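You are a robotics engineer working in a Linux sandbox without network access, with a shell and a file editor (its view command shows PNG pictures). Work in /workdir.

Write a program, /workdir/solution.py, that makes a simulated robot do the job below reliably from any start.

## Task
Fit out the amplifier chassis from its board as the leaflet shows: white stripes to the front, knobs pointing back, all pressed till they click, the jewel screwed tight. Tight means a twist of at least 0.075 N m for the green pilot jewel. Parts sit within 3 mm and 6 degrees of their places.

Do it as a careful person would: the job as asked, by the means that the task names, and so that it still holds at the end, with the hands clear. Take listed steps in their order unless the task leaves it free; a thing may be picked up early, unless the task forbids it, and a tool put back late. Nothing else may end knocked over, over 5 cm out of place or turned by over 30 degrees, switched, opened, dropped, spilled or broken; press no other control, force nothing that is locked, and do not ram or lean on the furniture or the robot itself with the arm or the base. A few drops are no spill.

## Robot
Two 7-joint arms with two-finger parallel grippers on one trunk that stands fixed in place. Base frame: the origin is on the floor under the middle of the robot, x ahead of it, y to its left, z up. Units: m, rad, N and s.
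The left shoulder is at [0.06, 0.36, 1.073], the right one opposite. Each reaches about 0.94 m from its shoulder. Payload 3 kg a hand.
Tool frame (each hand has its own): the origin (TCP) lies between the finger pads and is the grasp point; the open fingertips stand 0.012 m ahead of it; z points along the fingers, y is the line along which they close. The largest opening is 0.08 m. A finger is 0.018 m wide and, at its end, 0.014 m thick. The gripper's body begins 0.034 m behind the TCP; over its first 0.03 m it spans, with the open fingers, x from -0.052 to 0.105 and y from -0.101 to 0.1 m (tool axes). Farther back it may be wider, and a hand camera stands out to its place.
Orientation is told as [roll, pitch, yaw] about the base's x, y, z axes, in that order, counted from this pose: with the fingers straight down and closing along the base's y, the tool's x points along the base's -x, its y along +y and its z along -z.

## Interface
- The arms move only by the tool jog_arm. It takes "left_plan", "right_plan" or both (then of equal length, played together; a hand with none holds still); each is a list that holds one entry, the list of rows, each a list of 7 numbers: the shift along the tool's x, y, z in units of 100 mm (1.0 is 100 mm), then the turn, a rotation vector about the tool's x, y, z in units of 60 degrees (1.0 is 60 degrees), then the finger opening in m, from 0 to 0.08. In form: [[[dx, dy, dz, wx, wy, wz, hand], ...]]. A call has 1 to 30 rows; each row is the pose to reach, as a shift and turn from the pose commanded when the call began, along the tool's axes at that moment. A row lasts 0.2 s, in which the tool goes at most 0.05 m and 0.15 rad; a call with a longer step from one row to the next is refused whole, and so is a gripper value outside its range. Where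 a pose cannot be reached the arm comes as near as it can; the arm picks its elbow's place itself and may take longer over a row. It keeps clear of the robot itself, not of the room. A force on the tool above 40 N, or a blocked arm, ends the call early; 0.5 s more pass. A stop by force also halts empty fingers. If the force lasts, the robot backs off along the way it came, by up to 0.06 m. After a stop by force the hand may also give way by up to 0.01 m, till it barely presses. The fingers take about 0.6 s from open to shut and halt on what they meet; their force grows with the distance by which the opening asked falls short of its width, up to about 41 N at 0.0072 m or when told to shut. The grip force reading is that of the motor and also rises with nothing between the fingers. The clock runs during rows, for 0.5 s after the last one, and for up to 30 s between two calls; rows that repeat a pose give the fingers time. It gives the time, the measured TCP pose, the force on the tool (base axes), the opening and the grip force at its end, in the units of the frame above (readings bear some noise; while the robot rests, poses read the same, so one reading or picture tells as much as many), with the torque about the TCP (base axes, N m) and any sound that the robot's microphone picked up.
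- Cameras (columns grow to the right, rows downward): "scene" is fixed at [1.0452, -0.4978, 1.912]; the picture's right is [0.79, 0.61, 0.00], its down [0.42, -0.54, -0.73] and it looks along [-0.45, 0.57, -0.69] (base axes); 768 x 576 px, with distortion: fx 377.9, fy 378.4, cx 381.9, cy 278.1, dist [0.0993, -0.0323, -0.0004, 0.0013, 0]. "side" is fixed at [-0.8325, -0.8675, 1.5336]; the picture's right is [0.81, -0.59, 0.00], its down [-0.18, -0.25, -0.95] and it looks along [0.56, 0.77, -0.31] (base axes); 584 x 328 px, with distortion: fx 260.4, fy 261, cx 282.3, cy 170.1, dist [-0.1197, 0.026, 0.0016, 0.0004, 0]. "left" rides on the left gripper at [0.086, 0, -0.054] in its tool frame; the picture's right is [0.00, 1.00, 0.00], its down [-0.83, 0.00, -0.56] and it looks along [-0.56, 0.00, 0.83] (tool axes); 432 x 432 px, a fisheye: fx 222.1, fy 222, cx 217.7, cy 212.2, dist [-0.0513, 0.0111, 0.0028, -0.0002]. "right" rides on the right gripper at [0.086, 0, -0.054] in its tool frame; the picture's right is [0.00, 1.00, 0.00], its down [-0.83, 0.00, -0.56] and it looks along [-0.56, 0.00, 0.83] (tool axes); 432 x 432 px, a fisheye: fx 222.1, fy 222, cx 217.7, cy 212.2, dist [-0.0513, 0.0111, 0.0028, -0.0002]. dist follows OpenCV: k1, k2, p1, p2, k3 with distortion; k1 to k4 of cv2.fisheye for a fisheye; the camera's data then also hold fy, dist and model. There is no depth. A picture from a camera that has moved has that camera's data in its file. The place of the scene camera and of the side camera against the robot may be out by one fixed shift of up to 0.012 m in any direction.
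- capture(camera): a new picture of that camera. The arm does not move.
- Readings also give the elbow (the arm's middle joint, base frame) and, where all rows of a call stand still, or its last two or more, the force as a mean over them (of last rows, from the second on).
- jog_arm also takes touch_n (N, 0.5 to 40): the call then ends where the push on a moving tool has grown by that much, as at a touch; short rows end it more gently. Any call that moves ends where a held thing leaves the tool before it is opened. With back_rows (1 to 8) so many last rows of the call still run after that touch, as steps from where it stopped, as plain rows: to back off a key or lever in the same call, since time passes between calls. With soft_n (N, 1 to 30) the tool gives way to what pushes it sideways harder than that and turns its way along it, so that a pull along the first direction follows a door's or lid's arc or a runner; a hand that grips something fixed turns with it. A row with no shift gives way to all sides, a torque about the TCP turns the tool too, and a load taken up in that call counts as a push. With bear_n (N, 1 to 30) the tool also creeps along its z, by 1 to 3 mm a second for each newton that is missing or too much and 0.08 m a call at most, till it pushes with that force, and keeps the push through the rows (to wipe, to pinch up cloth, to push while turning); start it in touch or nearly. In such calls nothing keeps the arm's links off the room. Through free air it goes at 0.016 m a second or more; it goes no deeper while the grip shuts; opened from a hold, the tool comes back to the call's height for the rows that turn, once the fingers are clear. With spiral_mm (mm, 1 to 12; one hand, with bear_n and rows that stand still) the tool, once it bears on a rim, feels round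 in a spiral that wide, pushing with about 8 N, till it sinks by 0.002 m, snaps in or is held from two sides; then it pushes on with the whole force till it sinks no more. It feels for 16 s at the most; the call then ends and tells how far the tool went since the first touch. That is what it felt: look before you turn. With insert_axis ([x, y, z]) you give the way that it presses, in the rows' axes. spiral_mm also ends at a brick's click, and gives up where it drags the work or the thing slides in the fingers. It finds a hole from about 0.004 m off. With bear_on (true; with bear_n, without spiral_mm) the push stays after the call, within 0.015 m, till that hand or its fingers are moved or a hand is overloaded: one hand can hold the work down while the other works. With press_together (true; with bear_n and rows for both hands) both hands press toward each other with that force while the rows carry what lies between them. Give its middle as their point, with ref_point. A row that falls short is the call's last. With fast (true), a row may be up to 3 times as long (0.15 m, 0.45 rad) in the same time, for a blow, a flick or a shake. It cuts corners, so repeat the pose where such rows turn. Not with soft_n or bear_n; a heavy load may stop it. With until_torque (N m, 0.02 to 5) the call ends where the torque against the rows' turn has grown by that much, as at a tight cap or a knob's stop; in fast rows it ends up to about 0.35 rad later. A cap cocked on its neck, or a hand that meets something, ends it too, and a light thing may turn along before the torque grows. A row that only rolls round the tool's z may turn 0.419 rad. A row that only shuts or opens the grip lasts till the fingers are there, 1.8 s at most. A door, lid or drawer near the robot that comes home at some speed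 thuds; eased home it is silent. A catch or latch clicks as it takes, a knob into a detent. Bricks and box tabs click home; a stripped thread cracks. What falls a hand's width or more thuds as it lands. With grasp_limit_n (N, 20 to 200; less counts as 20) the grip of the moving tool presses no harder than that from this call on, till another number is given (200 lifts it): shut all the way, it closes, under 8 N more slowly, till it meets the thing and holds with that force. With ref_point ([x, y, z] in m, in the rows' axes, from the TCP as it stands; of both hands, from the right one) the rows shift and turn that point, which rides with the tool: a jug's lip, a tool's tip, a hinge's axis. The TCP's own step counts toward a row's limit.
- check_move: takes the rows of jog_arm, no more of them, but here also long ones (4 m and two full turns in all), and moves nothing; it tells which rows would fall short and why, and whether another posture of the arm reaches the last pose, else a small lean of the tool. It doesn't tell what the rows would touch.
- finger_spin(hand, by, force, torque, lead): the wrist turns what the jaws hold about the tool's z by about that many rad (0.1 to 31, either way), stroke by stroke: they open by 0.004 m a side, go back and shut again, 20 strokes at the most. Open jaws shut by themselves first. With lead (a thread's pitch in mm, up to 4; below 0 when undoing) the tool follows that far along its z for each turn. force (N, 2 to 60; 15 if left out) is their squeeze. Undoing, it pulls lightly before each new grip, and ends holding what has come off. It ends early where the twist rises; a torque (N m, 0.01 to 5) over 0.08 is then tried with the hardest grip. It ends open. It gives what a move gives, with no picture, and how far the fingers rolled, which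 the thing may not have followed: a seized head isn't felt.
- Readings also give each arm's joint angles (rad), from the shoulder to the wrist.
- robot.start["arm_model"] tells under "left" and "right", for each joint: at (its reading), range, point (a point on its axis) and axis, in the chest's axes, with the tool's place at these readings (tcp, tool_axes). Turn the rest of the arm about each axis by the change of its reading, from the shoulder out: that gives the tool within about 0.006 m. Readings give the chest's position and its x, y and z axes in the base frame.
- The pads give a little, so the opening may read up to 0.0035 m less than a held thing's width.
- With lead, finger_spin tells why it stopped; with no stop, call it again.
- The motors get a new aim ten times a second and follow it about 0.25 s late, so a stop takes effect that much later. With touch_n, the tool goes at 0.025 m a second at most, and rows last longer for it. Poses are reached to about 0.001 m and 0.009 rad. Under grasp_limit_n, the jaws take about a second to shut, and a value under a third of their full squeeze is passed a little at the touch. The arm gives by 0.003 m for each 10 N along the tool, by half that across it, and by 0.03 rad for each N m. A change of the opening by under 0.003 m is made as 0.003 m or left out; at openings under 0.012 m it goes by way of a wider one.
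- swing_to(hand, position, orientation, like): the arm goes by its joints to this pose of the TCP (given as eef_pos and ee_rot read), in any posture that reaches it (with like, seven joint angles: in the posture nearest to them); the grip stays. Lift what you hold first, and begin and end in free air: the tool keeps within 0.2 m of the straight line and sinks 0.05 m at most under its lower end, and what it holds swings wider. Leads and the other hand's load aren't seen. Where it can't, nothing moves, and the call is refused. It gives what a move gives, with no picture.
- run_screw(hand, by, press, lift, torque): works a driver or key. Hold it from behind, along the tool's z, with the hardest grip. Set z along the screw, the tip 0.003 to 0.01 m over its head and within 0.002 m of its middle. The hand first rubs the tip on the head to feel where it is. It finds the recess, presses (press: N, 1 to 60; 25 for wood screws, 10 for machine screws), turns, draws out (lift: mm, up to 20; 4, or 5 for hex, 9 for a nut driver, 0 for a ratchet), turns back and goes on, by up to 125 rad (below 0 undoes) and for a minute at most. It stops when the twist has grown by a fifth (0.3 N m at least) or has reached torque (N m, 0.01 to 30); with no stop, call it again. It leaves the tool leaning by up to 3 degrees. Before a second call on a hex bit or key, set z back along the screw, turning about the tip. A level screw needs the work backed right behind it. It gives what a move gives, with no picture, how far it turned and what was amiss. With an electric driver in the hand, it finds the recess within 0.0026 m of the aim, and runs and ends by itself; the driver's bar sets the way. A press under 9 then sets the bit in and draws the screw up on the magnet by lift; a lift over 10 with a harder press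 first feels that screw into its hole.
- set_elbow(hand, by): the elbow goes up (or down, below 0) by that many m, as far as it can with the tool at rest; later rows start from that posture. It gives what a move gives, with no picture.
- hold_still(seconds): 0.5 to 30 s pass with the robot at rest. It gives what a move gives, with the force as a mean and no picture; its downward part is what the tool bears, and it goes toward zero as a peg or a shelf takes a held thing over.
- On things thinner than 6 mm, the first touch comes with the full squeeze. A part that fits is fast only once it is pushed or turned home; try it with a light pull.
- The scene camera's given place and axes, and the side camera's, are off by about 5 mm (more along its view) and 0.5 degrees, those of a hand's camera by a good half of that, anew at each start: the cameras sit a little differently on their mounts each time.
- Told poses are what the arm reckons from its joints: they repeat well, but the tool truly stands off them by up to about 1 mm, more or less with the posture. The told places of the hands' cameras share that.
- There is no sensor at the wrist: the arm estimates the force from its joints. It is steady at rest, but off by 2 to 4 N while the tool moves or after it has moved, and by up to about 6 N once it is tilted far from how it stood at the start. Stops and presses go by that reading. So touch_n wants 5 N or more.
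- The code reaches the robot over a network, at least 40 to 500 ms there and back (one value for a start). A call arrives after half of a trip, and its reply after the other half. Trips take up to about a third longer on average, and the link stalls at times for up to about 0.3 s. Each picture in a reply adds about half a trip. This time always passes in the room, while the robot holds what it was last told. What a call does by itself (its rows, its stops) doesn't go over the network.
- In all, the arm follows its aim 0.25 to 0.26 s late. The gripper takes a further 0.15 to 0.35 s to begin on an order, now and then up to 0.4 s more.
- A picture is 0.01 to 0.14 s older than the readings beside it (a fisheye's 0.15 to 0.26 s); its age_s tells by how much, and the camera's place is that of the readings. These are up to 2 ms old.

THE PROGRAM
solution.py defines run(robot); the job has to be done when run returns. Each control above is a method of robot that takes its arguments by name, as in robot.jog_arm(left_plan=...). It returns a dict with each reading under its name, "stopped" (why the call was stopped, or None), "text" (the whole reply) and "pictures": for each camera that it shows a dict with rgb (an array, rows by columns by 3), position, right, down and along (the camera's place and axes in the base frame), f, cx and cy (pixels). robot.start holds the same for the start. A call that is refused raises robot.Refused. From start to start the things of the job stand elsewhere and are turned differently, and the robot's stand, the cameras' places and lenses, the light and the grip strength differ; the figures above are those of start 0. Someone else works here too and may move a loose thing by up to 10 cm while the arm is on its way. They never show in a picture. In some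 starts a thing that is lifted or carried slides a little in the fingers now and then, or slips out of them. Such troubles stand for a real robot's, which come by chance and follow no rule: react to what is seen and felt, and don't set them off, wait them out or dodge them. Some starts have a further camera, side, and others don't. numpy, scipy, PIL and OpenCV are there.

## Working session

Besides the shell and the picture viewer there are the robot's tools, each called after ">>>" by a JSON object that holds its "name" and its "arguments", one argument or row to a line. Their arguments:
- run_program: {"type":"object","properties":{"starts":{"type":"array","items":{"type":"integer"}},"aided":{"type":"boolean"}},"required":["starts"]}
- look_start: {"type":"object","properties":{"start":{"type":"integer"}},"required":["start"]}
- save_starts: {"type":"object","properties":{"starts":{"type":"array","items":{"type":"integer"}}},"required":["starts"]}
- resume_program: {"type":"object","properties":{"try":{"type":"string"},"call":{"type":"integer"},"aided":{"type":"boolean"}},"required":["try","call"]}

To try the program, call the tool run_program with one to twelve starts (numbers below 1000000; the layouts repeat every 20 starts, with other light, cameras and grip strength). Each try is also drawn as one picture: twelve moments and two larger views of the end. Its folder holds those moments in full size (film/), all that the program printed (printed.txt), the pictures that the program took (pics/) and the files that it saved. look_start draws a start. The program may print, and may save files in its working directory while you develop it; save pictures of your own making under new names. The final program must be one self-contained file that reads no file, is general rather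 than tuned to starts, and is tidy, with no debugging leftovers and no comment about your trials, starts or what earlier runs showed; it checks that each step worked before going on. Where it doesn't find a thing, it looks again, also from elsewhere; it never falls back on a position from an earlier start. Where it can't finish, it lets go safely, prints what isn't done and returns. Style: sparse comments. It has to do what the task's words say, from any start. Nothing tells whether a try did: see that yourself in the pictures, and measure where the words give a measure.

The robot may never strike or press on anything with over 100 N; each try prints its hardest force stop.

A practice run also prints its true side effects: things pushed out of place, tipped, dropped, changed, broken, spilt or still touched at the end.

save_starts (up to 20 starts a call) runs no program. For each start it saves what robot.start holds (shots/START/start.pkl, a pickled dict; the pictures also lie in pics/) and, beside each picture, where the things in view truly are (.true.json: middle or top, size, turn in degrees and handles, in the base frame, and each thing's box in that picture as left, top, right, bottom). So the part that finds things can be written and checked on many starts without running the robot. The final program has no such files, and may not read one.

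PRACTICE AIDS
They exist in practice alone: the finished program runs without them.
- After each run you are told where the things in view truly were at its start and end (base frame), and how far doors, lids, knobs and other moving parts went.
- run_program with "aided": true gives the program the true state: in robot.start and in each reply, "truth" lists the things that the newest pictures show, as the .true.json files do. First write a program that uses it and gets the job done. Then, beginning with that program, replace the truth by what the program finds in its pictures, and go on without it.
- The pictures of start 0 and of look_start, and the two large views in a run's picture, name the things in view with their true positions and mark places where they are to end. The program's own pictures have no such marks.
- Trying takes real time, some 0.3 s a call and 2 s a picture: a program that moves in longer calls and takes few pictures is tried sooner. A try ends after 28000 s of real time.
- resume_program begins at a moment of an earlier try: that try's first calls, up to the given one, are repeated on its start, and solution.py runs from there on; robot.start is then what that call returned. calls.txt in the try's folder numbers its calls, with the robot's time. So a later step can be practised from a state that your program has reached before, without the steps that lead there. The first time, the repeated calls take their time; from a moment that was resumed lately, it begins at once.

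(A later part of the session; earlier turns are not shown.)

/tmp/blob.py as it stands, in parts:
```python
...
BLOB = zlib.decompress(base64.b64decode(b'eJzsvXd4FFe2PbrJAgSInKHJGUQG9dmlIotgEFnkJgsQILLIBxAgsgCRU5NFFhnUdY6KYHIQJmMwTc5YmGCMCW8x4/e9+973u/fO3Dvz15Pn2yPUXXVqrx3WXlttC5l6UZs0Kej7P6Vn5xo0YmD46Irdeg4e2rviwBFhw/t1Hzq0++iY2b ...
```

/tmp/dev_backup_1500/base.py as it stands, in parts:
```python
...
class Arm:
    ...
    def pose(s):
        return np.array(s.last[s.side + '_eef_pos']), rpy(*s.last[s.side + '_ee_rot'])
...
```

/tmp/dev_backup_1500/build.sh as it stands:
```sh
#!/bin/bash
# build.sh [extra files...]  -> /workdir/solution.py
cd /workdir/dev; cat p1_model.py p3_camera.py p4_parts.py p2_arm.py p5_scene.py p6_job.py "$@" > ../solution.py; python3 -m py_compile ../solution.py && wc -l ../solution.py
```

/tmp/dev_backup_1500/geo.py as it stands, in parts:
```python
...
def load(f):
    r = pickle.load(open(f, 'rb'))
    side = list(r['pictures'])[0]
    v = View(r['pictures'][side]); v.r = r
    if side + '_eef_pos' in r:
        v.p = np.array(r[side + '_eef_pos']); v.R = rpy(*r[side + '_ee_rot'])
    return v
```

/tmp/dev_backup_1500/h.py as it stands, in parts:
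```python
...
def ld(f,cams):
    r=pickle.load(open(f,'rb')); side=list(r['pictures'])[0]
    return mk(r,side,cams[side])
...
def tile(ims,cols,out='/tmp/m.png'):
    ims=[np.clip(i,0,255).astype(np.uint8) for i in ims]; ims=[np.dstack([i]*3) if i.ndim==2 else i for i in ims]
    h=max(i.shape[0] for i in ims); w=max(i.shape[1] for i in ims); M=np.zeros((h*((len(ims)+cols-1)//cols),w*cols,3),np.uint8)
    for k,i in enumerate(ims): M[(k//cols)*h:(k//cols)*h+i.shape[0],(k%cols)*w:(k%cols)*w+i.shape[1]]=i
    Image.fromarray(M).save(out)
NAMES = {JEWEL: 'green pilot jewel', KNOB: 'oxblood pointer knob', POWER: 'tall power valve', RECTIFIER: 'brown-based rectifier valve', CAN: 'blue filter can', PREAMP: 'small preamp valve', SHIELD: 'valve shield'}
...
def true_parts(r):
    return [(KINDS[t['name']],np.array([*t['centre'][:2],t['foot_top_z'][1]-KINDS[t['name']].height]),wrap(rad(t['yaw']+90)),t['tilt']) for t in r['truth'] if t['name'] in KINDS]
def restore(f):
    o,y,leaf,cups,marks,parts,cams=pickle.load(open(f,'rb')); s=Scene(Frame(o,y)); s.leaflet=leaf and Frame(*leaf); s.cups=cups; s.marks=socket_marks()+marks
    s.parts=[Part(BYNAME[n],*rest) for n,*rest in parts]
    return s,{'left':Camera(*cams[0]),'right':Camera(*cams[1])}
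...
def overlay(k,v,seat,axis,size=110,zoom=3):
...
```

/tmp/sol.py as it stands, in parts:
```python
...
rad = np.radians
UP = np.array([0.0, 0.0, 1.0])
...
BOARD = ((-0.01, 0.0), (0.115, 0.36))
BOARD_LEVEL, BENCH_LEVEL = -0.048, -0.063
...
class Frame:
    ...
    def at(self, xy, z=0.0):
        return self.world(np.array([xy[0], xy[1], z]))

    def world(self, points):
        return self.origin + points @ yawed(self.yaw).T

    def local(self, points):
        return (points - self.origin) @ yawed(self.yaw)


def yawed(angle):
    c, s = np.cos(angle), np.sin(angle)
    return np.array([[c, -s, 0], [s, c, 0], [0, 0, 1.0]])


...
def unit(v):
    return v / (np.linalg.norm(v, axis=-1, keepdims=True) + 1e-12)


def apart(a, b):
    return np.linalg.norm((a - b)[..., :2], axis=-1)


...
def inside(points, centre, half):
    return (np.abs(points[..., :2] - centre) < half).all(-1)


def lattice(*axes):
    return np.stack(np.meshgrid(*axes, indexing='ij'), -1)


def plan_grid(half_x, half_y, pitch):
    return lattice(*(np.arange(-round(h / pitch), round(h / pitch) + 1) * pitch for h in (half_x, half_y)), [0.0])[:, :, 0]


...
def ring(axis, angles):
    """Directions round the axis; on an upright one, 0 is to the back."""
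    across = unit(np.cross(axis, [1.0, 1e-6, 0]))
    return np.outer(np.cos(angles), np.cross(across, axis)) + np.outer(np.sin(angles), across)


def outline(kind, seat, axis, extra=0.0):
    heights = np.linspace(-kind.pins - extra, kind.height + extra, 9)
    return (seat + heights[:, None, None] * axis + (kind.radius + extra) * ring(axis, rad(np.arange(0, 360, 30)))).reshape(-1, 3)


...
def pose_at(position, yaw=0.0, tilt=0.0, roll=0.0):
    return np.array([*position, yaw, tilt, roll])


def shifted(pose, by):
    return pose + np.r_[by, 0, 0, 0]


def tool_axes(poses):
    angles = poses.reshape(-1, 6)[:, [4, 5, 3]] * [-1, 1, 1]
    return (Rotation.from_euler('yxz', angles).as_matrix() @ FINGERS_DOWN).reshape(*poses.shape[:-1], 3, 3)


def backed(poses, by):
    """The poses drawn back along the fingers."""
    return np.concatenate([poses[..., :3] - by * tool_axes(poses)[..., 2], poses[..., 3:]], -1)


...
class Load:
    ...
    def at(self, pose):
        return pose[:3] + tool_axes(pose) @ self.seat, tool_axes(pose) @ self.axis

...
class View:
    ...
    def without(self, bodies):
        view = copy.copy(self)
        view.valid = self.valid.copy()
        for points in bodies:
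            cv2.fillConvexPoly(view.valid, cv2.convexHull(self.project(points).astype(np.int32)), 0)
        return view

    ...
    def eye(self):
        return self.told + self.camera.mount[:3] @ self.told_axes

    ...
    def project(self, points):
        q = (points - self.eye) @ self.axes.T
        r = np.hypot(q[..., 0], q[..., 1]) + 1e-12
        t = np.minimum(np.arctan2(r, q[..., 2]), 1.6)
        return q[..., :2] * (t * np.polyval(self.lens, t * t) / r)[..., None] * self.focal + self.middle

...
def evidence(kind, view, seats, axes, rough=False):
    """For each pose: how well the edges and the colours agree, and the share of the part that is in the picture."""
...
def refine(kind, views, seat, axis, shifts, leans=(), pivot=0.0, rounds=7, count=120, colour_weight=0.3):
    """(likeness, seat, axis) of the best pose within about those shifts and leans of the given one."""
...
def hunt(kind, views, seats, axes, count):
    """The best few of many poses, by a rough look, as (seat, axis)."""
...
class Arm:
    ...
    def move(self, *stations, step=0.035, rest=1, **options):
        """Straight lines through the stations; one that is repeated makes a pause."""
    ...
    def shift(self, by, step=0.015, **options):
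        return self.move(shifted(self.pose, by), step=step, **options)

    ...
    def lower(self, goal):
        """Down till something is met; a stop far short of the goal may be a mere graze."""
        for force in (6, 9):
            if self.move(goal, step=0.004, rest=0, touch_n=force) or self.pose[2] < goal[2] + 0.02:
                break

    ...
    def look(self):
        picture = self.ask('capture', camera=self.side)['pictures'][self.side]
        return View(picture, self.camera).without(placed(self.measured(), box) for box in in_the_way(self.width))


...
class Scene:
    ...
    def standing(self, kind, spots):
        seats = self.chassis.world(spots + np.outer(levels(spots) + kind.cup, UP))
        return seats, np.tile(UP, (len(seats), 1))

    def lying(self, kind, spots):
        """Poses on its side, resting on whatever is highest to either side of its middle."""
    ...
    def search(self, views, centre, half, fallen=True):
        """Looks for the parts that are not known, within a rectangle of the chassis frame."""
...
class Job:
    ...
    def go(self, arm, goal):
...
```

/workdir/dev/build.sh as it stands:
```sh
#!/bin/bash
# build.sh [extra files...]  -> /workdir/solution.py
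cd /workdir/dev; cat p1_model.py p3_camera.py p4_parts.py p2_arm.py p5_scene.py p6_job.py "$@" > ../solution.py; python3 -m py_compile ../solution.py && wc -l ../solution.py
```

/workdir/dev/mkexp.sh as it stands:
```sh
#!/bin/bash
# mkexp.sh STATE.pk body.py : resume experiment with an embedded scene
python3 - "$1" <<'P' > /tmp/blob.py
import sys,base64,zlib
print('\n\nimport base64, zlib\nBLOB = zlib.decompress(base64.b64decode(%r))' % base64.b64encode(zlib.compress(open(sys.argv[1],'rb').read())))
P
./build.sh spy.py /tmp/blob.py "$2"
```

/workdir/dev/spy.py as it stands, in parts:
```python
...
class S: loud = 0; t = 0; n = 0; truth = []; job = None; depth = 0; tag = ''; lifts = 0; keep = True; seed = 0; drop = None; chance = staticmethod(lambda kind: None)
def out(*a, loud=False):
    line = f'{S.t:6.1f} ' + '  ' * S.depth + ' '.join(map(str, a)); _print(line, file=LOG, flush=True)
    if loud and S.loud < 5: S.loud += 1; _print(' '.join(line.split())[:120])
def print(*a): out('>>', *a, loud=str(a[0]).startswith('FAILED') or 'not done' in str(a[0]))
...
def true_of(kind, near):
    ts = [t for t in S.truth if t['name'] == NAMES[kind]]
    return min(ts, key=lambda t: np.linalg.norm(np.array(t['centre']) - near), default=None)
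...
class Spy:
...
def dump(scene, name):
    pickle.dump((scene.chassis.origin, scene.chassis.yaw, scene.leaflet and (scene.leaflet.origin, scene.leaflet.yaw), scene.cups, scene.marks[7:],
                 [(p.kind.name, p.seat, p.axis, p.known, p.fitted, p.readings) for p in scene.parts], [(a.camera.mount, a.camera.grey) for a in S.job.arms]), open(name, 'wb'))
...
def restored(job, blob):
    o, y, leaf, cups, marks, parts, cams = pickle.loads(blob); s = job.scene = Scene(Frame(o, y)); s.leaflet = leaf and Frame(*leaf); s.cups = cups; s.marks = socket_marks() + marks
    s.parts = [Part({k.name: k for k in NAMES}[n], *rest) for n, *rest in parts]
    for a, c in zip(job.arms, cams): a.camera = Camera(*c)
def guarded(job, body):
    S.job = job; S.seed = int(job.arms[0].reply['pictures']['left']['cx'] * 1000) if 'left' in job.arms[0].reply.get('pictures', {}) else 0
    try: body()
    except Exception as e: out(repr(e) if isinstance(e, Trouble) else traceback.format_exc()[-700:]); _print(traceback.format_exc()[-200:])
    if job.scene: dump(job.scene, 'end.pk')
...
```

```bash
cd /workdir/dev; cat > /tmp/fp.py <<'E'
import sys; sys.path.insert(0,'/workdir/dev')
from h import *
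from multiprocessing import Pool
def one(f):
    d=os.path.dirname(f); n=int(f[-6:-3]); s,cams=restore(f)
    views=[ld(f'{d}/v{k:03d}.pkl',cams) for k in range(n-2,n+1)]
    s0,_=restore(d+'/s014.pk'); truth0=ld(f'{d}/v014.pkl',cams).r['truth']+ld(f'{d}/v011.pkl',cams).r['truth']
    bodies=[outline(k,seat,UP) for k,seat,_,_ in true_parts({'truth':truth0})]
    blank=[ld(f'{d}/v{k:03d}.pkl',cams).without(bodies) for k in range(3,15)]
    truth=[t for v in views for t in v.r['truth']]
    centre=s.chassis.local(np.mean([v.p for v in views],0))[:2]+[0.03,0]
    spots=plan_grid(0.12,0.12,0.004).reshape(-1,3)+[*centre,0]; spots=spots[inside(spots,BOARD[0],np.add(BOARD[1],0.05))]
    o=[]
    for kind in {p.kind for p in s.parts if not p.known}:
        masked=s.masked(views)
        for side_on in (False,True):
            poses=s.lying(kind,spots) if side_on else s.standing(kind,spots)
            for seat,axis in hunt(kind,masked,*poses,8 if side_on else 3):
                shifts,leans=(np.eye(3),0.08*ring(axis,rad([0,90]))) if side_on else (np.eye(3)[:2],())
                sc,seat,axis=refine(kind,masked,seat,axis,0.002*shifts,leans,kind.height/2,colour_weight=1)
                mid=seat+axis*(kind.height-kind.pins)/2
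                err=min([np.linalg.norm(mid-t['centre']) for t in truth if t['name']==NAMES[kind]],default=9)
                ev=np.array([[x[0] for x in evidence(kind,v,seat[None],axis[None])] for v in masked])
                near=sorted(blank,key=lambda v:np.linalg.norm(v.eye-mid))[:4]
                bl=np.array([[x[0] for x in evidence(kind,v,seat[None],axis[None])] for v in near])
                o.append((os.path.basename(d)[9:]+'/'+str(n),kind.name,side_on,sc,err*1000,ev,bl,seat,axis))
    return o
if __name__=='__main__':
    fs=[]
    for d in sorted(glob.glob('/workdir/runs/027*')):
        L=[f for f in sorted(glob.glob(d+'/s*.pk')) if int(f[-6:-3])>14]; seen={}
        for f in L:
            key=tuple(sorted(p.kind.name for p in restore(f)[0].parts if not p.known)); seen[key]=seen.get(key,0)+1
            if key and seen[key]<=2: fs.append(f)
    R=sum(Pool(2).map(one,fs,1),[]); pickle.dump(R,open('/tmp/fp.pk','wb')); print(len(fs))
E
time python3 /tmp/fp.py
cat > /tmp/fp2.py <<'E'
import pickle,numpy as np
np.set_printoptions(precision=2,suppress=True,linewidth=200)
R=pickle.load(open('/tmp/fp.pk','rb'))
w=lambda e:(e[:,:2].T@e[:,2])/max(e[:,2].sum(),1e-9)
for k in sorted({r[1] for r in R}):
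    T=[r for r in R if r[1]==k and r[4]<5]; F=sorted([r for r in R if r[1]==k and r[4]>12],key=lambda r:-r[3])[:6]
    print('==',k)
    for tag,L in (('T',sorted(T,key=lambda r:r[3])[:7]),('F',F)):
        for r in L: print(tag,r[0],'L' if r[2] else 'S',f'{r[3]:.2f} err {r[4]:.0f} e/c',w(r[5]),'edges',r[5][:,0],'share',r[5][:,2].round(1),'blank',w(r[6]))
E
python3 /tmp/fp2.py
```

```text
52
== filter can
T 30/65 L 0.52 err 3 e/c [0.05 0.47] edges [0.05 0.04 0.06] share [0.9 0.9 1. ] blank [0.01 0.  ]
T 28/61 L 1.03 err 2 e/c [0.52 0.51] edges [0.59 0.56 0.42] share [1. 1. 1.] blank [0.01 0.09]
T 25/115 L 1.09 err 3 e/c [0.53 0.55] edges [0.61 0.56 0.43] share [1. 1. 1.] blank [-0.01  0.06]
T 30/65 L 1.14 err 0 e/c [0.53 0.6 ] edges [0.54 0.57 0.49] share [1.  0.9 1. ] blank [0.01 0.  ]
T 30/77 S 1.15 err 1 e/c [0.59 0.56] edges [0.6  0.59 0.58] share [1. 1. 1.] blank [0.05 0.01]
T 28/98 S 1.18 err 1 e/c [0.56 0.62] edges [0.53 0.56 0.59] share [1. 1. 1.] blank [0.08 0.04]
T 25/111 S 1.25 err 1 e/c [0.6  0.66] edges [0.58 0.6  0.61] share [1. 1. 1.] blank [0.12 0.08]
F 30/65 L 0.93 err 18 e/c [0.47 0.45] edges [0.48 0.49 0.45] share [1.  0.9 1. ] blank [0.01 0.  ]
F 25/115 L 0.87 err 179 e/c [0.28 0.59] edges [0.26 0.04 0.42] share [1.  0.6 1. ] blank [-0.04  0.34]
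F 25/115 L 0.83 err 19 e/c [0.47 0.36] edges [0.54 0.47 0.41] share [1. 1. 1.] blank [-0.02  0.02]
F 28/61 L 0.78 err 19 e/c [0.44 0.34] edges [0.5  0.42 0.41] share [1. 1. 1.] blank [0.02 0.04]
F 28/98 L 0.77 err 245 e/c [0.17 0.6 ] edges [-0.11 -0.17  0.24] share [0.1 0.1 1. ] blank [-0.06  0.13]
F 30/65 L 0.76 err 228 e/c [0.18 0.58] edges [0.16 0.04 0.28] share [1.  0.6 1. ] blank [-0.01  0.4 ]
== knob
T 30/23 L 0.50 err 3 e/c [0.23 0.27] edges [0.21 0.21 0.29] share [0.5 0.3 0.3] blank [0.19 0.15]
T 21/26 L 0.65 err 5 e/c [0.08 0.57] edges [0.13 0.07 0.03] share [1. 1. 1.] blank [-0.    0.09]
T 30/23 S 0.74 err 2 e/c [0.53 0.21] edges [0.6  0.53 0.48] share [0.3 0.4 0.4] blank [0.53 0.33]
T 28/26 L 0.75 err 2 e/c [0.25 0.5 ] edges [0.26 0.24 0.25] share [1. 1. 1.] blank [0.07 0.2 ]
T 28/26 L 0.77 err 0 e/c [0.25 0.52] edges [0.27 0.22 0.26] share [1. 1. 1.] blank [0.09 0.18]
T 28/26 L 0.79 err 2 e/c [0.25 0.54] edges [0.33 0.22 0.21] share [1. 1. 1.] blank [0.11 0.21]
T 28/26 L 0.79 err 1 e/c [0.24 0.55] edges [0.27 0.19 0.27] share [1. 1. 1.] blank [0.07 0.19]
F 24/85 L 0.69 err 65 e/c [0.11 0.58] edges [0.17 0.13 0.02] share [1. 1. 1.] blank [-0.01  0.09]
F 24/85 S 0.64 err 67 e/c [0.1  0.54] edges [-0.04  0.16  0.18] share [1. 1. 1.] blank [0.03 0.09]
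F 24/85 S 0.53 err 57 e/c [0.13 0.4 ] edges [0.18 0.1  0.11] share [1. 1. 1.] blank [0.01 0.09]
F 30/23 L 0.52 err 13 e/c [0.08 0.45] edges [0.08 0.04 0.12] share [1.  0.7 0.6] blank [-0.03  0.05]
F 25/33 L 0.48 err 156 e/c [0.17 0.3 ] edges [0.   0.21 0.13] share [0. 1. 1.] blank [-0.04  0.16]
F 30/23 S 0.46 err 94 e/c [0.29 0.17] edges [0.45 0.   0.23] share [0.4 0.  0.9] blank [-0.03  0.19]
== power valve
T 29/41 L 0.95 err 3 e/c [0.29 0.66] edges [0.3  0.25 0.32] share [0.8 1.  0.9] blank [0.06 0.05]
T 27/41 L 1.00 err 4 e/c [0.25 0.75] edges [0.24 0.24 0.27] share [0.7 1.  0.9] blank [0.04 0.03]
T 20/44 L 1.00 err 3 e/c [0.29 0.71] edges [0.3  0.39 0.18] share [0.8 1.  1. ] blank [0.08 0.08]
T 31/49 L 1.03 err 2 e/c [0.24 0.78] edges [0.27 0.26 0.2 ] share [0.6 0.9 0.9] blank [0.05 0.02]
T 26/41 L 1.05 err 2 e/c [0.28 0.77] edges [0.29 0.27 0.28] share [0.7 0.9 0.9] blank [0.04 0.02]
T 30/30 L 1.07 err 1 e/c [0.37 0.7 ] edges [0.4  0.38 0.33] share [1.  1.  0.9] blank [0.02 0.01]
T 30/55 S 1.08 err 1 e/c [0.43 0.65] edges [0.47 0.41 0.42] share [1. 1. 1.] blank [0.29 0.1 ]
F 23/41 L 0.88 err 13 e/c [0.2  0.68] edges [0.22 0.21 0.17] share [0.7 0.9 0.9] blank [0.04 0.04]
F 30/30 L 0.87 err 211 e/c [0.23 0.64] edges [ 0.45  0.26 -0.  ] share [1.  0.6 1. ] blank [0.   0.38]
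F 30/30 L 0.86 err 15 e/c [0.23 0.62] edges [0.26 0.2  0.25] share [0.9 0.9 0.9] blank [0.02 0.01]
F 27/41 L 0.84 err 13 e/c [0.16 0.68] edges [0.26 0.12 0.1 ] share [0.7 0.8 0.8] blank [0.01 0.03]
F 27/41 L 0.83 err 13 e/c [0.16 0.66] edges [0.18 0.14 0.17] share [0.7 1.  0.9] blank [0.02 0.04]
F 31/49 L 0.82 err 19 e/c [0.13 0.69] edges [0.23 0.11 0.07] share [0.5 0.7 0.7] blank [0.04 0.02]
== preamp valve
T 24/95 S 1.07 err 3 e/c [0.44 0.64] edges [0.5  0.41 0.38] share [1.  0.5 1. ] blank [-0.  0.]
T 26/51 L 1.07 err 2 e/c [0.36 0.72] edges [0.39 0.32 0.35] share [1.  0.8 0.8] blank [-0.03  0.  ]
T 31/59 S 1.08 err 2 e/c [0.49 0.6 ] edges [0.52 0.5  0.43] share [1. 1. 1.] blank [-0.01  0.37]
T 22/51 S 1.10 err 3 e/c [0.41 0.69] edges [0.37 0.44 0.42] share [1. 1. 1.] blank [-0.01  0.32]
T 20/54 S 1.10 err 2 e/c [0.45 0.65] edges [0.43 0.48 0.45] share [1. 1. 1.] blank [0.   0.45]
T 29/51 S 1.11 err 3 e/c [0.5  0.61] edges [0.49 0.49 0.51] share [1. 1. 1.] blank [-0.02  0.39]
T 27/51 S 1.11 err 2 e/c [0.48 0.63] edges [0.51 0.48 0.44] share [1. 1. 1.] blank [-0.    0.42]
F 31/59 L 0.97 err 114 e/c [0.2  0.77] edges [0.26 0.13 0.2 ] share [1. 1. 1.] blank [0.12 0.75]
F 31/59 L 0.96 err 115 e/c [0.18 0.78] edges [0.21 0.12 0.2 ] share [1. 1. 1.] blank [0.14 0.73]
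F 23/51 L 0.95 err 14 e/c [0.23 0.72] edges [0.22 0.26 0.21] share [1.  1.  0.9] blank [0.01 0.65]
F 31/59 L 0.95 err 137 e/c [0.15 0.8 ] edges [0.24 0.07 0.17] share [0.8 1.  1. ] blank [0.12 0.77]
F 31/59 L 0.95 err 81 e/c [0.17 0.78] edges [0.18 0.14 0.19] share [1. 1. 1.] blank [0.14 0.75]
F 20/54 L 0.94 err 95 e/c [0.15 0.8 ] edges [0.22 0.08 0.14] share [1. 1. 1.] blank [0.1  0.75]
== rectifier
T 28/41 L 0.80 err 2 e/c [0.19 0.61] edges [0.25 0.21 0.13] share [1. 1. 1.] blank [0.01 0.03]
T 25/104 S 0.90 err 1 e/c [0.3  0.59] edges [0.31 0.32 0.28] share [1. 1. 1.] blank [0.1  0.09]
T 24/85 L 1.05 err 1 e/c [0.35 0.7 ] edges [0.42 0.35 0.29] share [1. 1. 1.] blank [0.03 0.05]
F 24/85 L 0.72 err 187 e/c [0.04 0.69] edges [ 0.03 -0.03  0.08] share [0.3 0.4 0.7] blank [0.   0.44]
F 24/85 L 0.67 err 177 e/c [0.16 0.51] edges [0.1  0.19 0.17] share [0.6 0.7 0.8] blank [0.02 0.32]
F 24/85 L 0.67 err 32 e/c [0.2  0.47] edges [0.21 0.22 0.16] share [1. 1. 1.] blank [-0.    0.04]
F 24/85 L 0.65 err 180 e/c [0.05 0.6 ] edges [ 0.05 -0.    0.08] share [0.4 0.5 0.7] blank [-0.01  0.35]
F 28/41 L 0.64 err 200 e/c [0.17 0.47] edges [0.1  0.21 0.18] share [0.6 0.7 0.8] blank [0.04 0.27]
F 28/41 L 0.63 err 207 e/c [0.06 0.57] edges [0.08 0.04 0.06] share [0.5 0.4 0.7] blank [0.01 0.39]
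== shield
T 30/104 L 0.92 err 1 e/c [0.45 0.47] edges [0.43 0.43 0.49] share [1. 1. 1.] blank [0.   0.02]
T 30/104 L 0.93 err 1 e/c [0.46 0.47] edges [0.43 0.42 0.52] share [1. 1. 1.] blank [0.01 0.02]
T 28/125 L 0.94 err 1 e/c [0.37 0.57] edges [0.31 0.39 0.42] share [1.  1.  0.9] blank [0.02 0.01]
T 25/161 S 0.99 err 1 e/c [0.37 0.62] edges [0.38 0.36 0.36] share [0.9 0.9 1. ] blank [-0.    0.33]
T 28/125 L 1.03 err 1 e/c [0.41 0.62] edges [0.38 0.46 0.4 ] share [1.  1.  0.8] blank [0.01 0.03]
T 25/152 L 1.12 err 1 e/c [0.45 0.68] edges [0.44 0.43 0.47] share [1. 1. 1.] blank [0.   0.03]
T 25/152 L 1.18 err 1 e/c [0.47 0.71] edges [0.48 0.47 0.47] share [1. 1. 1.] blank [0.   0.04]
F 25/161 L 0.84 err 78 e/c [0.3  0.54] edges [0.28 0.34 0.28] share [1. 1. 1.] blank [0.22 0.55]
F 25/161 L 0.83 err 74 e/c [0.28 0.54] edges [0.28 0.3  0.28] share [1. 1. 1.] blank [0.21 0.54]
F 25/161 L 0.82 err 75 e/c [0.29 0.54] edges [0.28 0.32 0.25] share [1. 1. 1.] blank [0.17 0.51]
F 25/161 L 0.81 err 75 e/c [0.26 0.55] edges [0.23 0.27 0.28] share [1. 1. 1.] blank [0.19 0.55]
F 25/161 L 0.81 err 74 e/c [0.26 0.54] edges [0.24 0.28 0.28] share [1. 1. 1.] blank [0.21 0.54]
F 25/161 L 0.80 err 74 e/c [0.27 0.53] edges [0.26 0.3  0.24] share [1. 1. 1.] blank [0.2  0.51]
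real	2m25.621s
user	4m45.089s
sys	0m1.528s
```

```bash
cd /workdir/dev; cat > /tmp/cb.py <<'E'
import sys; sys.path.insert(0,'/workdir/dev')
from h import *
d='/workdir/runs/027_start28'; s,cams=restore(d+'/s026.pk'); ims=[]
def draw(v,sx,sy):
    c=s.chassis.at((sx*0.0875,sy*0.18),BOARD_LEVEL+0.005); uv=v.project(c); z=330/70
    M=np.array([[-z,0,165+z*uv[0]],[0,-z,165+z*uv[1]]]); im=cv2.warpAffine(np.clip(v.rgb*1.5,0,255).astype(np.uint8),M,(330,330),flags=cv2.INTER_CUBIC)
    for (x0,x1),(y0,y1) in (((0.0625,0.0965),(0.181,0.189)),((0.0885,0.0965),(0.155,0.189))):
        P=lattice([sx*x0,sx*x1],[sy*y0,sy*y1],[BOARD_LEVEL,BOARD_LEVEL+0.01]).reshape(-1,3)
        for p in v.project(s.chassis.world(P)): cv2.circle(im,tuple((M@[*p,1]).round().astype(int)),1,(255,0,0),-1)
    for p in v.project(s.chassis.world(np.array([[sx*0.0875,sy*0.18,h] for h in np.linspace(BOARD_LEVEL,0,7)]))): cv2.circle(im,tuple((M@[*p,1]).round().astype(int)),1,(0,255,0),-1)
    return im
for n,sx,sy in ((24,-1,1),(25,-1,1),(26,-1,1),(27,-1,1),(9,-1,1),(11,-1,1),(12,-1,-1),(15,-1,-1)): ims.append(draw(ld(f'{d}/v{n:03d}.pkl',cams),sx,sy))
tile(ims,4)
R=pickle.load(open('/tmp/fp.pk','rb')); done=set()
for r in sorted(R,key=lambda r:-r[3]):
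    if r[2] and r[4]<5 and r[3]>0.78 and r[1] in('shield','preamp valve','rectifier','filter can','power valve') and (r[0],r[1]) not in done:
        done.add((r[0],r[1])); a,n=r[0].split('/'); dd='/workdir/runs/027_start'+a; n=int(n); k=BYNAME[r[1]]; ss,cc=restore(f'{dd}/s{n:03d}.pk')
        vs=ss.masked([ld(f'{dd}/v{j:03d}.pkl',cc) for j in range(n-2,n+1)]); seat,axis=r[7:9]
        f=refine(k,vs,seat+axis*k.height,-axis,0.002*np.eye(3),0.08*ring(-axis,rad([0,90])),k.height/2,colour_weight=1)
        t=min((t for v in vs for t in v.r['truth'] if t['name']==NAMES[k]),key=lambda t:np.linalg.norm(t['centre']-seat-axis*k.height/2))
        print(r[0],r[1],f'{r[3]:.2f} flipped {f[0]:.2f}',np.degrees(np.arctan2(axis[1],axis[0])).round(),t['yaw'],t['tilt'])
E
python3 /tmp/cb.py
```

```text
23/55 preamp valve 1.20 flipped 1.12 154.0 -117.0 91
23/41 power valve 1.19 flipped 0.80 170.0 -99.0 91
25/152 shield 1.18 flipped 1.13 33.0 123.0 90
23/51 preamp valve 1.18 flipped 1.12 154.0 -117.0 91
30/65 filter can 1.14 flipped 0.93 -163.0 -72.0 90
26/55 preamp valve 1.13 flipped 1.27 -77.0 -179.0 91
22/41 power valve 1.12 flipped 0.66 -171.0 -80.0 90
21/41 power valve 1.12 flipped 0.76 169.0 -101.0 90
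25/115 filter can 1.09 flipped 0.85 -111.0 -43.0 50
26/51 preamp valve 1.07 flipped 1.21 -89.0 -179.0 91
30/30 power valve 1.07 flipped 0.72 161.0 -112.0 91
24/85 rectifier 1.05 flipped 0.51 -154.0 -54.0 94
26/41 power valve 1.05 flipped 0.77 -180.0 -93.0 92
28/61 filter can 1.03 flipped 0.79 -100.0 -66.0 48
28/125 shield 1.03 flipped 0.94 -41.0 -131.0 90
31/49 power valve 1.03 flipped 0.78 -180.0 -94.0 91
20/44 power valve 1.00 flipped 0.65 -180.0 -89.0 91
27/41 power valve 1.00 flipped 0.72 -180.0 -95.0 90
29/41 power valve 0.95 flipped 0.67 -180.0 -84.0 90
30/104 shield 0.93 flipped 0.92 45.0 134.0 90
28/41 rectifier 0.80 flipped 0.25 -180.0 -94.0 94
```

View /tmp/m.png

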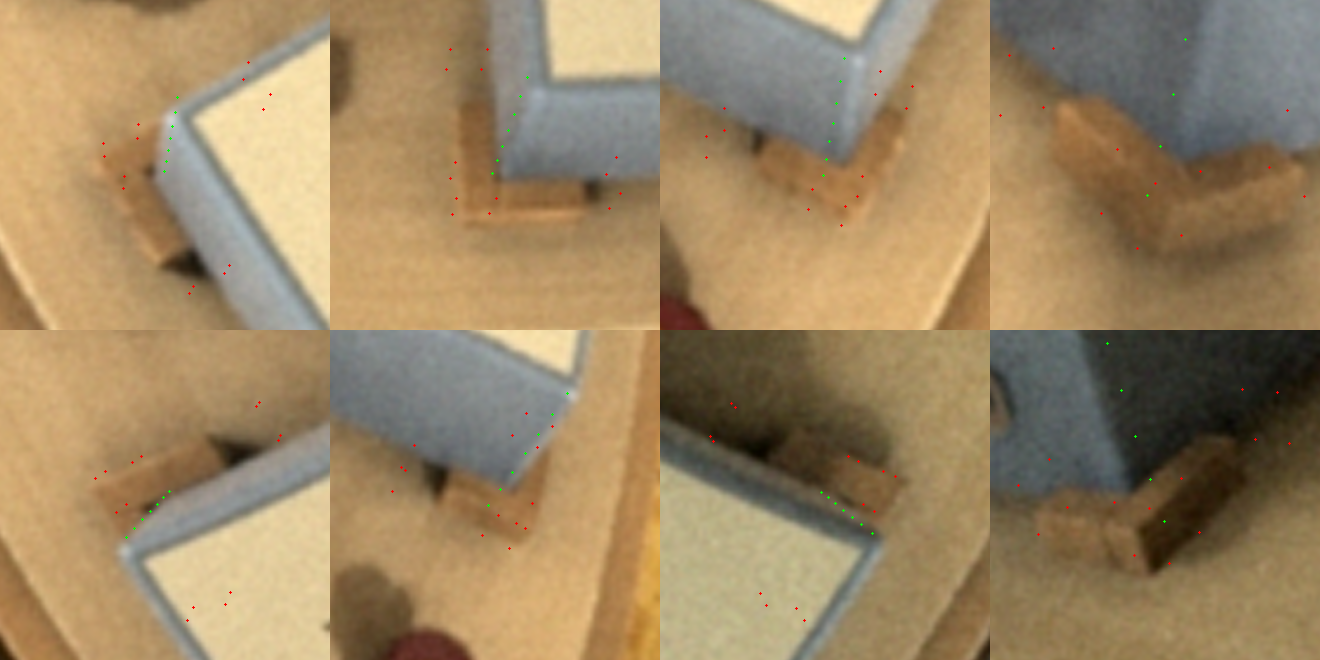

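```bash
cd /workdir/dev; cat > /tmp/sh.py <<'E'
import sys; sys.path.insert(0,'/workdir/dev')
from h import *
R=pickle.load(open('/tmp/fp.pk','rb')); ims=[]
for key,name in (('25/152','shield'),('28/125','shield'),('30/104','shield'),('26/55','preamp valve')):
    r=max((r for r in R if r[0]==key and r[2] and r[1]==name),key=lambda r:r[3]); a,n=key.split('/'); dd='/workdir/runs/027_start'+a; n=int(n); k=BYNAME[name]; ss,cc=restore(f'{dd}/s{n:03d}.pk')
    ims+=[cv2.resize(overlay(k,ld(f'{dd}/v{j:03d}.pkl',cc),*r[7:9],size=90),(290,290)) for j in range(n-2,n+1)]
tile(ims,3)
E
python3 /tmp/sh.py
```

```text
(no output)
```

View /tmp/m.png

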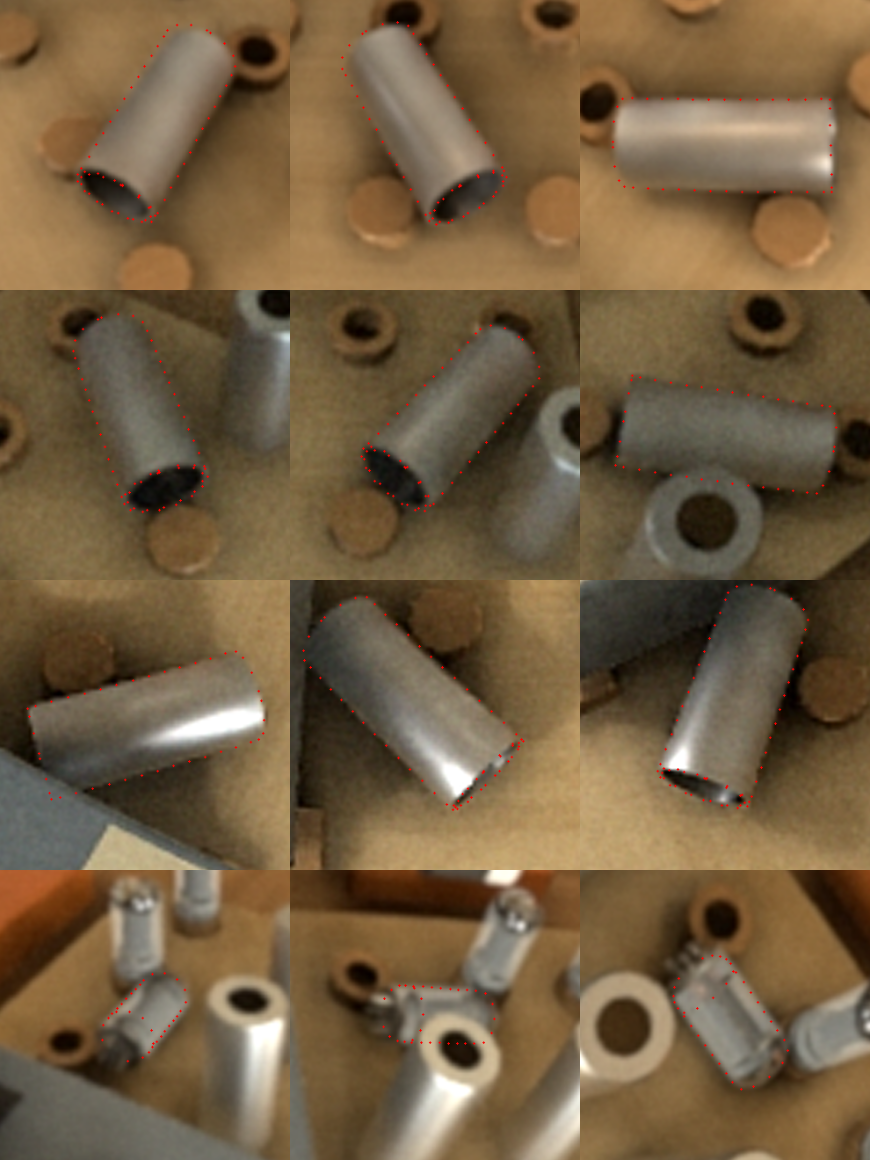

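```bash
cd /workdir/dev; grep -h "out of reach" /workdir/runs/027_start*/log.txt | cut -c1-260 | head -3; grep -n "out of reach" /workdir/runs/027_start28/calls.txt | head -2; cat > /tmp/cl.py <<'E'
import sys,re; sys.path.insert(0,'/workdir/dev')
from h import *
from multiprocessing import Pool
def one(d):
    s,cams=restore(d+'/end.pk'); o=[]; last=None
    for l in open(d+'/log.txt'):
        m=re.search(r'take ([a-z ]+) #(\d+) .* tilt (\d+)',l)
        if not m or int(m[3])>3 or m[2]==last: continue
        last=m[2]; k=BYNAME[m[1]]; v=ld(f'{d}/v{int(m[2]):03d}.pkl',cams)
        if v.r['tag'] not in ('',): continue
        tp=true_parts(v.r); me=min((t for t in tp if t[0] is k),key=lambda t:apart(t[1],v.p),default=None)
        if me is None or apart(me[1],v.p)>0.004: continue
        mv=v.without([outline(t[0],t[1],UP) for t in tp if t is not me and t[3]<3])
        sc,seat,_=refine(k,[mv],me[1]+[0.004,0.003,0],UP,0.0025*np.eye(3)[:2],colour_weight=1)
        e=(seat-me[1])@yawed(v.pose[3])*1000; o.append((k.name,sc,e[0],e[1]))
    return o
if __name__=='__main__':
    R=sum(Pool(2).map(one,sorted(glob.glob('/workdir/runs/027*'))),[])
    for k in BYNAME:
        a=np.array([r[1:] for r in R if r[0]==k])
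        print(k,len(a),'score',np.percentile(a[:,0],[0,10,50]).round(2),'x',np.percentile(a[:,1],[0,10,50,90,100]).round(1),'y',np.percentile(a[:,2],[0,10,50,90,100]).round(1))
E
python3 /tmp/cl.py; grep -n -E "^(14[0-9]|15[0-9]|16[0-9]) " /workdir/runs/027_start21/calls.txt | tr '\n' ' '
```

```text
 472.9 . l {} [ 823.7  289.6 1109.3] [-0.8, 0.3, -0.7] 0.0448 left hand out of reach, approached as far as the arm can: row 12 (row 12: t !!
 479.9 . l {} [ 823.   289.8 1109.1] [-1.0, 0.5, -0.5] 0.0448 left hand out of reach, approached as far as the arm can: row 12 (row 12: t !!
 486.2 . l {} [ 822.9  291.  1109. ] [0.2, -1.4, 0.0] 0.0448 left hand out of reach, approached as far as the arm can: row 12 (row 12: t !!
jewel 24 score [0.91 0.96 1.  ] x [-1.3 -0.7 -0.1  0.7  1.9] y [-1.2 -0.6  0.2  0.6  0.8]
knob 56 score [1.06 1.14 1.25] x [-2.4 -1.6 -0.7  0.6  1.5] y [-1.4 -0.7 -0.1  0.3  1. ]
power valve 39 score [0.89 1.04 1.13] x [-1.4 -1.1 -0.2  1.7  2.7] y [-1.7 -1.   0.1  0.8  1. ]
rectifier 13 score [0.94 0.96 1.01] x [-1.2 -0.4  0.4  1.4  1.6] y [-1.1 -0.7 -0.2  0.4  0.7]
filter can 24 score [1.03 1.08 1.18] x [-0.6 -0.1  0.9  1.9  2.6] y [-1.3 -1.  -0.2  0.6  1. ]
preamp valve 39 score [0.76 1.12 1.19] x [-1.  -0.6 -0.1  0.9  1.2] y [-1.  -0.8 -0.2  0.3  0.7]
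shield 37 score [0.84 0.91 0.98] x [-2.  -1.3 -0.3  1.   2.5] y [-1.  -0.5 -0.2  0.4  0.8]
140:140 355.1 s jog_arm 141:141 355.1 s capture 142:142 356.3 s jog_arm 143:143 357.8 s jog_arm 144:144 359.0 s jog_arm 145:145 360.4 s jog_arm 146:146 364.9 s jog_arm 147:147 365.9 s jog_arm 148:148 366.0 s capture 149:149 367.1 s jog_arm 150:150 369.1 s jog_arm 151:151 372.9 s jog_arm 152:152 374.1 s jog_arm 153:153 375.5 s jog_arm 154:154 376.5 s jog_arm 155:155 376.6 s capture 156:156 380.7 s jog_arm 157:157 381.7 s jog_arm 158:158 382.7 s jog_arm 159:159 382.8 s capture 160:160 384.0 s jog_arm 161:161 386.1 s jog_arm 162:162 387.8 s jog_arm 163:163 389.6 s jog_arm 164:164 394.2 s jog_arm 165:165 394.3 s capture 166:166 395.6 s jog_arm 167:167 397.4 s jog_arm 168:168 400.9 s jog_arm 169:169 401.8 s jog_arm 
```

```bash
cd /workdir/dev; awk '$2>455 && $2<462' /workdir/runs/027_start21/calls.txt; ls /workdir/runs/027_start21/u*.pk; cat > /tmp/e2.py <<'E'

def run(robot):
    job = Job(Spy(robot))
    def body():
        restored(job, BLOB); s = job.scene; L, R = job.arms
        p = next(p for p in s.parts if p.known and not p.upright); k = p.kind
        def st(): L.look(); t = true_of(k, p.middle); out(k.name, t['centre'], t['yaw'], t['tilt'], 'board', [(t['centre'], t['yaw']) for t in S.truth if 'chassis' in t['name']])
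        L.opening = 0.0
        top = p.seat + 0.066 * p.axis + k.radius * UP
        pose = backed(pose_at(top, 0, rad(10)), 0.012)
        job.go(L, shifted(pose, 0.04 * UP)); st()
        L.lower(shifted(pose, -0.01 * UP)); st()
        way = unit(p.axis * [1, 1, 0])
        L.shift(way * 0.025, step=0.004, bear_n=4); st()
        L.shift(way * 0.025, step=0.004, bear_n=8); st()
        L.shift(0.03 * UP); st()
    guarded(job, body)
E
./mkexp.sh /workdir/runs/027_start21/u041.pk /tmp/e2.py
```

```text
209 456.5 s jog_arm
210 456.6 s capture
211 459.4 s jog_arm
212 459.4 s capture
/workdir/runs/027_start21/u041.pk
1674 ../solution.py
```

>>> {"name": "resume_program", "arguments": {
  "try": "027_start21",
  "call": 212,
  "aided": true
}}

```text
start 21: the program ran to its end; ended at 473 s after 11 calls; force stops 0; side effects: none; picture: runs/033_start21/film.png
truly, at the start (base frame, m): blue filter can middle [0.75, 0.365, 0.934], turned -65.0 degrees; brown-based rectifier valve middle [0.75, 0.29, 0.937], turned -120.0 degrees; tall power valve middle [0.825, 0.29, 0.947], turned -75.0 degrees; tall power valve middle [0.825, 0.365, 0.947], turned -110.0 degrees; small preamp valve middle [0.825, -0.172, 0.924], turned -90.0 degrees; small preamp valve middle [0.825, -0.227, 0.924], turned -90.0 degrees; small preamp valve middle [0.825, -0.282, 0.924], turned -90.0 degrees; valve shield middle [0.75, -0.172, 0.926], turned -90.0 degrees; valve shield middle [0.75, -0.227, 0.926], turned -90.0 degrees; valve shield middle [0.75, -0.282, 0.926], turned -90.0 degrees; oxblood pointer knob middle [0.68, 0.29, 0.904], turned -50.0 degrees; oxblood pointer knob middle [0.68, 0.365, 0.904], turned -115.0 degrees; green pilot jewel middle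 [0.68, -0.225, 0.903], turned -90.0 degrees; amplifier chassis middle [0.763, 0.05, 0.954], turned -90.0 degrees; amplifier kit board middle [0.755, 0.05, 0.894], turned -90.0 degrees
truly, at the end (base frame, m): blue filter can middle [0.75, 0.365, 0.934], turned -65.0 degrees; brown-based rectifier valve middle [0.75, 0.29, 0.937], turned -120.0 degrees; tall power valve middle [0.816, 0.09, 0.995], turned -88.0 degrees; tall power valve middle [0.718, 0.256, 0.911], turned -101.0 degrees; small preamp valve middle [0.825, -0.172, 0.924], turned -90.0 degrees; small preamp valve middle [0.825, -0.227, 0.924], turned -90.0 degrees; small preamp valve middle [0.825, -0.282, 0.924], turned -90.0 degrees; valve shield middle [0.75, -0.172, 0.926], turned -90.0 degrees; valve shield middle [0.75, -0.227, 0.926], turned -90.0 degrees; valve shield middle [0.75, -0.282, 0.926], turned -90.0 degrees; oxblood pointer knob middle [0.697, 0.0, 0.954], turned -90.0 degrees; oxblood pointer knob middle [0.697, -0.06, 0.954], turned -92.0 degrees; green pilot jewel middle [0.697, 0.16, 0.955], turned 164.0 degrees; amplifier chassis middle [0.763, 0.05, 0.954], turned -90.0 degrees; amplifier kit board middle [0.755, 0.05, 0.894], turned -90.0 degrees; rechargeable cell middle [0.935, 0.23, 0.887], turned 180.0 degrees
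truly, parts that move: flux cleaner spray trigger turns from 0 (shut) to 20 (open) degrees: -0 at the start, -0 to -0 on the way, -0 at the end; tester bay spring contact slides from 0 (shut) to 5 (open) mm: -0 at the start, -0 to -0 on the way, -0 at the end; cell tester test button slides from 0 (shut) to 4 (open) mm: -0 at the start, -0 to -0 on the way, -0 at the end
```

```bash
cd /workdir/dev; W=230 ./lg 033_start21
```

```text
463.4 power valve [0.734, 0.255, 0.911] -101.0 90 board [([0.763, 0.05, 0.954], -90.0)]
466.8 . l {'touch_n': 6} [703.8 258.7 939.1] [-0.9, 0.2, 1.5] 0.0 T
466.8 power valve [0.734, 0.255, 0.911] -101.0 90 board [([0.763, 0.05, 0.954], -90.0)]
469.1 . l {'bear_n': 4} [680.1 263.1 935.8] [-0.6, 0.6, 2.7] 0.0 
469.1 power valve [0.721, 0.256, 0.912] -100.0 94 board [([0.763, 0.05, 0.954], -90.0)]
471.4 . l {'bear_n': 8} [656.3 267.5 937.2] [-2.7, -2.7, 8.5] 0.0 
471.4 power valve [0.699, 0.259, 0.935] -86.0 131 board [([0.763, 0.05, 0.954], -90.0)]
472.9 power valve [0.718, 0.256, 0.911] -101.0 92 board [([0.763, 0.05, 0.954], -90.0)]
```

```bash
cd /workdir/dev; cat > /tmp/e2.py <<'E'

def run(robot):
    job = Job(Spy(robot))
    def body():
        restored(job, BLOB); s = job.scene; L, R = job.arms
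        p = next(p for p in s.parts if p.known and not p.upright); k = p.kind
        def st():
            L.look(); t = true_of(k, p.middle); out(k.name, t['centre'], t['yaw'], t['tilt'], 'board', [(t['centre'], t['yaw']) for t in S.truth if 'chassis' in t['name']]); return t
        first = True
        for opening, force, sign in ((0.0, 4, 1), (0.0, 8, -1), (0.016, 4, 1), (0.016, 8, -1), (0.016, 8, 1), (0.016, 4, 1)):
            L.opening = opening
            if first: job.go(L, pose_at(p.middle + [-0.02, 0, 0.08], 0, rad(30))); first = False
            t = st(); a = rad(t['yaw'] - 90); way = np.array([np.cos(a), np.sin(a), 0])
            top = np.array(t['centre']) + 0.008 * way + k.radius * UP
            pose = pose_at(top, a + np.pi if a < 0 else a - np.pi, rad(30)); pose = shifted(pose, -tool_axes(pose) @ [0.009, 0, 0.012])
            L.move(shifted(pose, 0.015 * UP)); L.lower(shifted(pose, -0.012 * UP)); out('opening', opening, 'force', force, 'sign', sign)
            L.shift(sign * way * 0.02, step=0.004, bear_n=force); L.shift(0.02 * UP)
        st()
    guarded(job, body)
E
./mkexp.sh /workdir/runs/027_start21/u041.pk /tmp/e2.py
```

```text
1676 ../solution.py
```

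>>> {"name": "resume_program", "arguments": {
  "try": "027_start21",
  "call": 212,
  "aided": true
}}

```text
start 21: the program ran to its end; ended at 501 s after 33 calls; force stops 0; side effects: none; picture: runs/034_start21/film.png
truly, at the start (base frame, m): blue filter can middle [0.75, 0.365, 0.934], turned -65.0 degrees; brown-based rectifier valve middle [0.75, 0.29, 0.937], turned -120.0 degrees; tall power valve middle [0.825, 0.29, 0.947], turned -75.0 degrees; tall power valve middle [0.825, 0.365, 0.947], turned -110.0 degrees; small preamp valve middle [0.825, -0.172, 0.924], turned -90.0 degrees; small preamp valve middle [0.825, -0.227, 0.924], turned -90.0 degrees; small preamp valve middle [0.825, -0.282, 0.924], turned -90.0 degrees; valve shield middle [0.75, -0.172, 0.926], turned -90.0 degrees; valve shield middle [0.75, -0.227, 0.926], turned -90.0 degrees; valve shield middle [0.75, -0.282, 0.926], turned -90.0 degrees; oxblood pointer knob middle [0.68, 0.29, 0.904], turned -50.0 degrees; oxblood pointer knob middle [0.68, 0.365, 0.904], turned -115.0 degrees; green pilot jewel middle [0.68, -0.225, 0.903], turned -90.0 degrees; amplifier chassis middle [0.763, 0.05, 0.954], turned -90.0 degrees; amplifier kit board middle [0.755, 0.05, 0.894], turned -90.0 degrees
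truly, at the end (base frame, m): blue filter can middle [0.75, 0.365, 0.934], turned -65.0 degrees; brown-based rectifier valve middle [0.75, 0.29, 0.937], turned -119.0 degrees; tall power valve middle [0.816, 0.09, 0.995], turned -88.0 degrees; tall power valve middle [0.709, 0.259, 0.911], turned -99.0 degrees; small preamp valve middle [0.825, -0.172, 0.924], turned -90.0 degrees; small preamp valve middle [0.825, -0.227, 0.924], turned -90.0 degrees; small preamp valve middle [0.825, -0.282, 0.924], turned -90.0 degrees; valve shield middle [0.75, -0.172, 0.926], turned -90.0 degrees; valve shield middle [0.75, -0.227, 0.926], turned -90.0 degrees; valve shield middle [0.75, -0.282, 0.926], turned -90.0 degrees; oxblood pointer knob middle [0.697, 0.0, 0.954], turned -90.0 degrees; oxblood pointer knob middle [0.697, -0.06, 0.954], turned -92.0 degrees; green pilot jewel middle [0.697, 0.16, 0.955], turned 164.0 degrees; amplifier chassis middle [0.763, 0.05, 0.954], turned -90.0 degrees; amplifier kit board middle [0.755, 0.05, 0.894], turned -90.0 degrees; rechargeable cell middle [0.935, 0.23, 0.887], turned 180.0 degrees
```

```bash
cd /workdir/dev; W=230 ./lg 034_start21
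```

```text
463.4 power valve [0.734, 0.255, 0.911] -101.0 90 board [([0.763, 0.05, 0.954], -90.0)]
466.7 . l {'touch_n': 6} [727.7 255. 940.5] [-0.5, 1.2, 2.4] 0.0 T
466.7 opening 0.0 force 4 sign 1
468.6 . l {'bear_n': 4} [710.5 258.8 940.1] [-0.6, 0.5, 6.3] 0.0 
469.9 power valve [0.718, 0.256, 0.911] -101.0 90 board [([0.763, 0.05, 0.954], -90.0)]
472.6 . l {'touch_n': 6} [711.1 257.2 940.5] [-0.6, 0.6, 2.0] 0.0 T
472.6 opening 0.0 force 8 sign -1
474.6 . l {'bear_n': 8} [730.9 253.2 940.4] [-2.2, 0.7, 5.0] 0.0 
475.8 power valve [0.733, 0.253, 0.911] -101.0 90 board [([0.763, 0.05, 0.954], -90.0)]
479.3 . l {'touch_n': 6} [727.8 254.1 938.2] [-0.8, -0.3, 3.7] 0.016 T
479.3 opening 0.016 force 4 sign 1
481.3 . l {'bear_n': 4} [710.9 257.1 937.6] [0.8, 0.9, 6.4] 0.0164 
482.5 power valve [0.722, 0.256, 0.911] -101.0 90 board [([0.763, 0.05, 0.954], -90.0)]
485.4 . l {'touch_n': 6} [715.4 257.8 938.7] [0.0, 2.0, 2.5] 0.016 T
485.4 opening 0.016 force 8 sign -1
487.4 . l {'bear_n': 8} [735.6 254.2 938.2] [-2.3, 2.3, 5.3] 0.016 
488.6 power valve [0.736, 0.254, 0.911] -99.0 90 board [([0.763, 0.05, 0.954], -90.0)]
491.7 . l {'touch_n': 6} [730.9 254.6 938.1] [-0.2, 1.2, 1.9] 0.016 T
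491.7 opening 0.016 force 8 sign 1
493.7 . l {'bear_n': 8} [716.6 256.7 937.5] [2.9, -1.9, 12.4] 0.0164 
494.9 power valve [0.723, 0.256, 0.911] -99.0 90 board [([0.763, 0.05, 0.954], -90.0)]
497.7 . l {'touch_n': 6} [715.7 257.1 938.4] [-0.7, 0.2, 2.0] 0.016 T
497.7 opening 0.016 force 4 sign 1
499.7 . l {'bear_n': 4} [699.1 259.9 937.5] [0.3, -1.7, 8.8] 0.016 
500.8 power valve [0.709, 0.259, 0.911] -99.0 90 board [([0.763, 0.05, 0.954], -90.0)]
```

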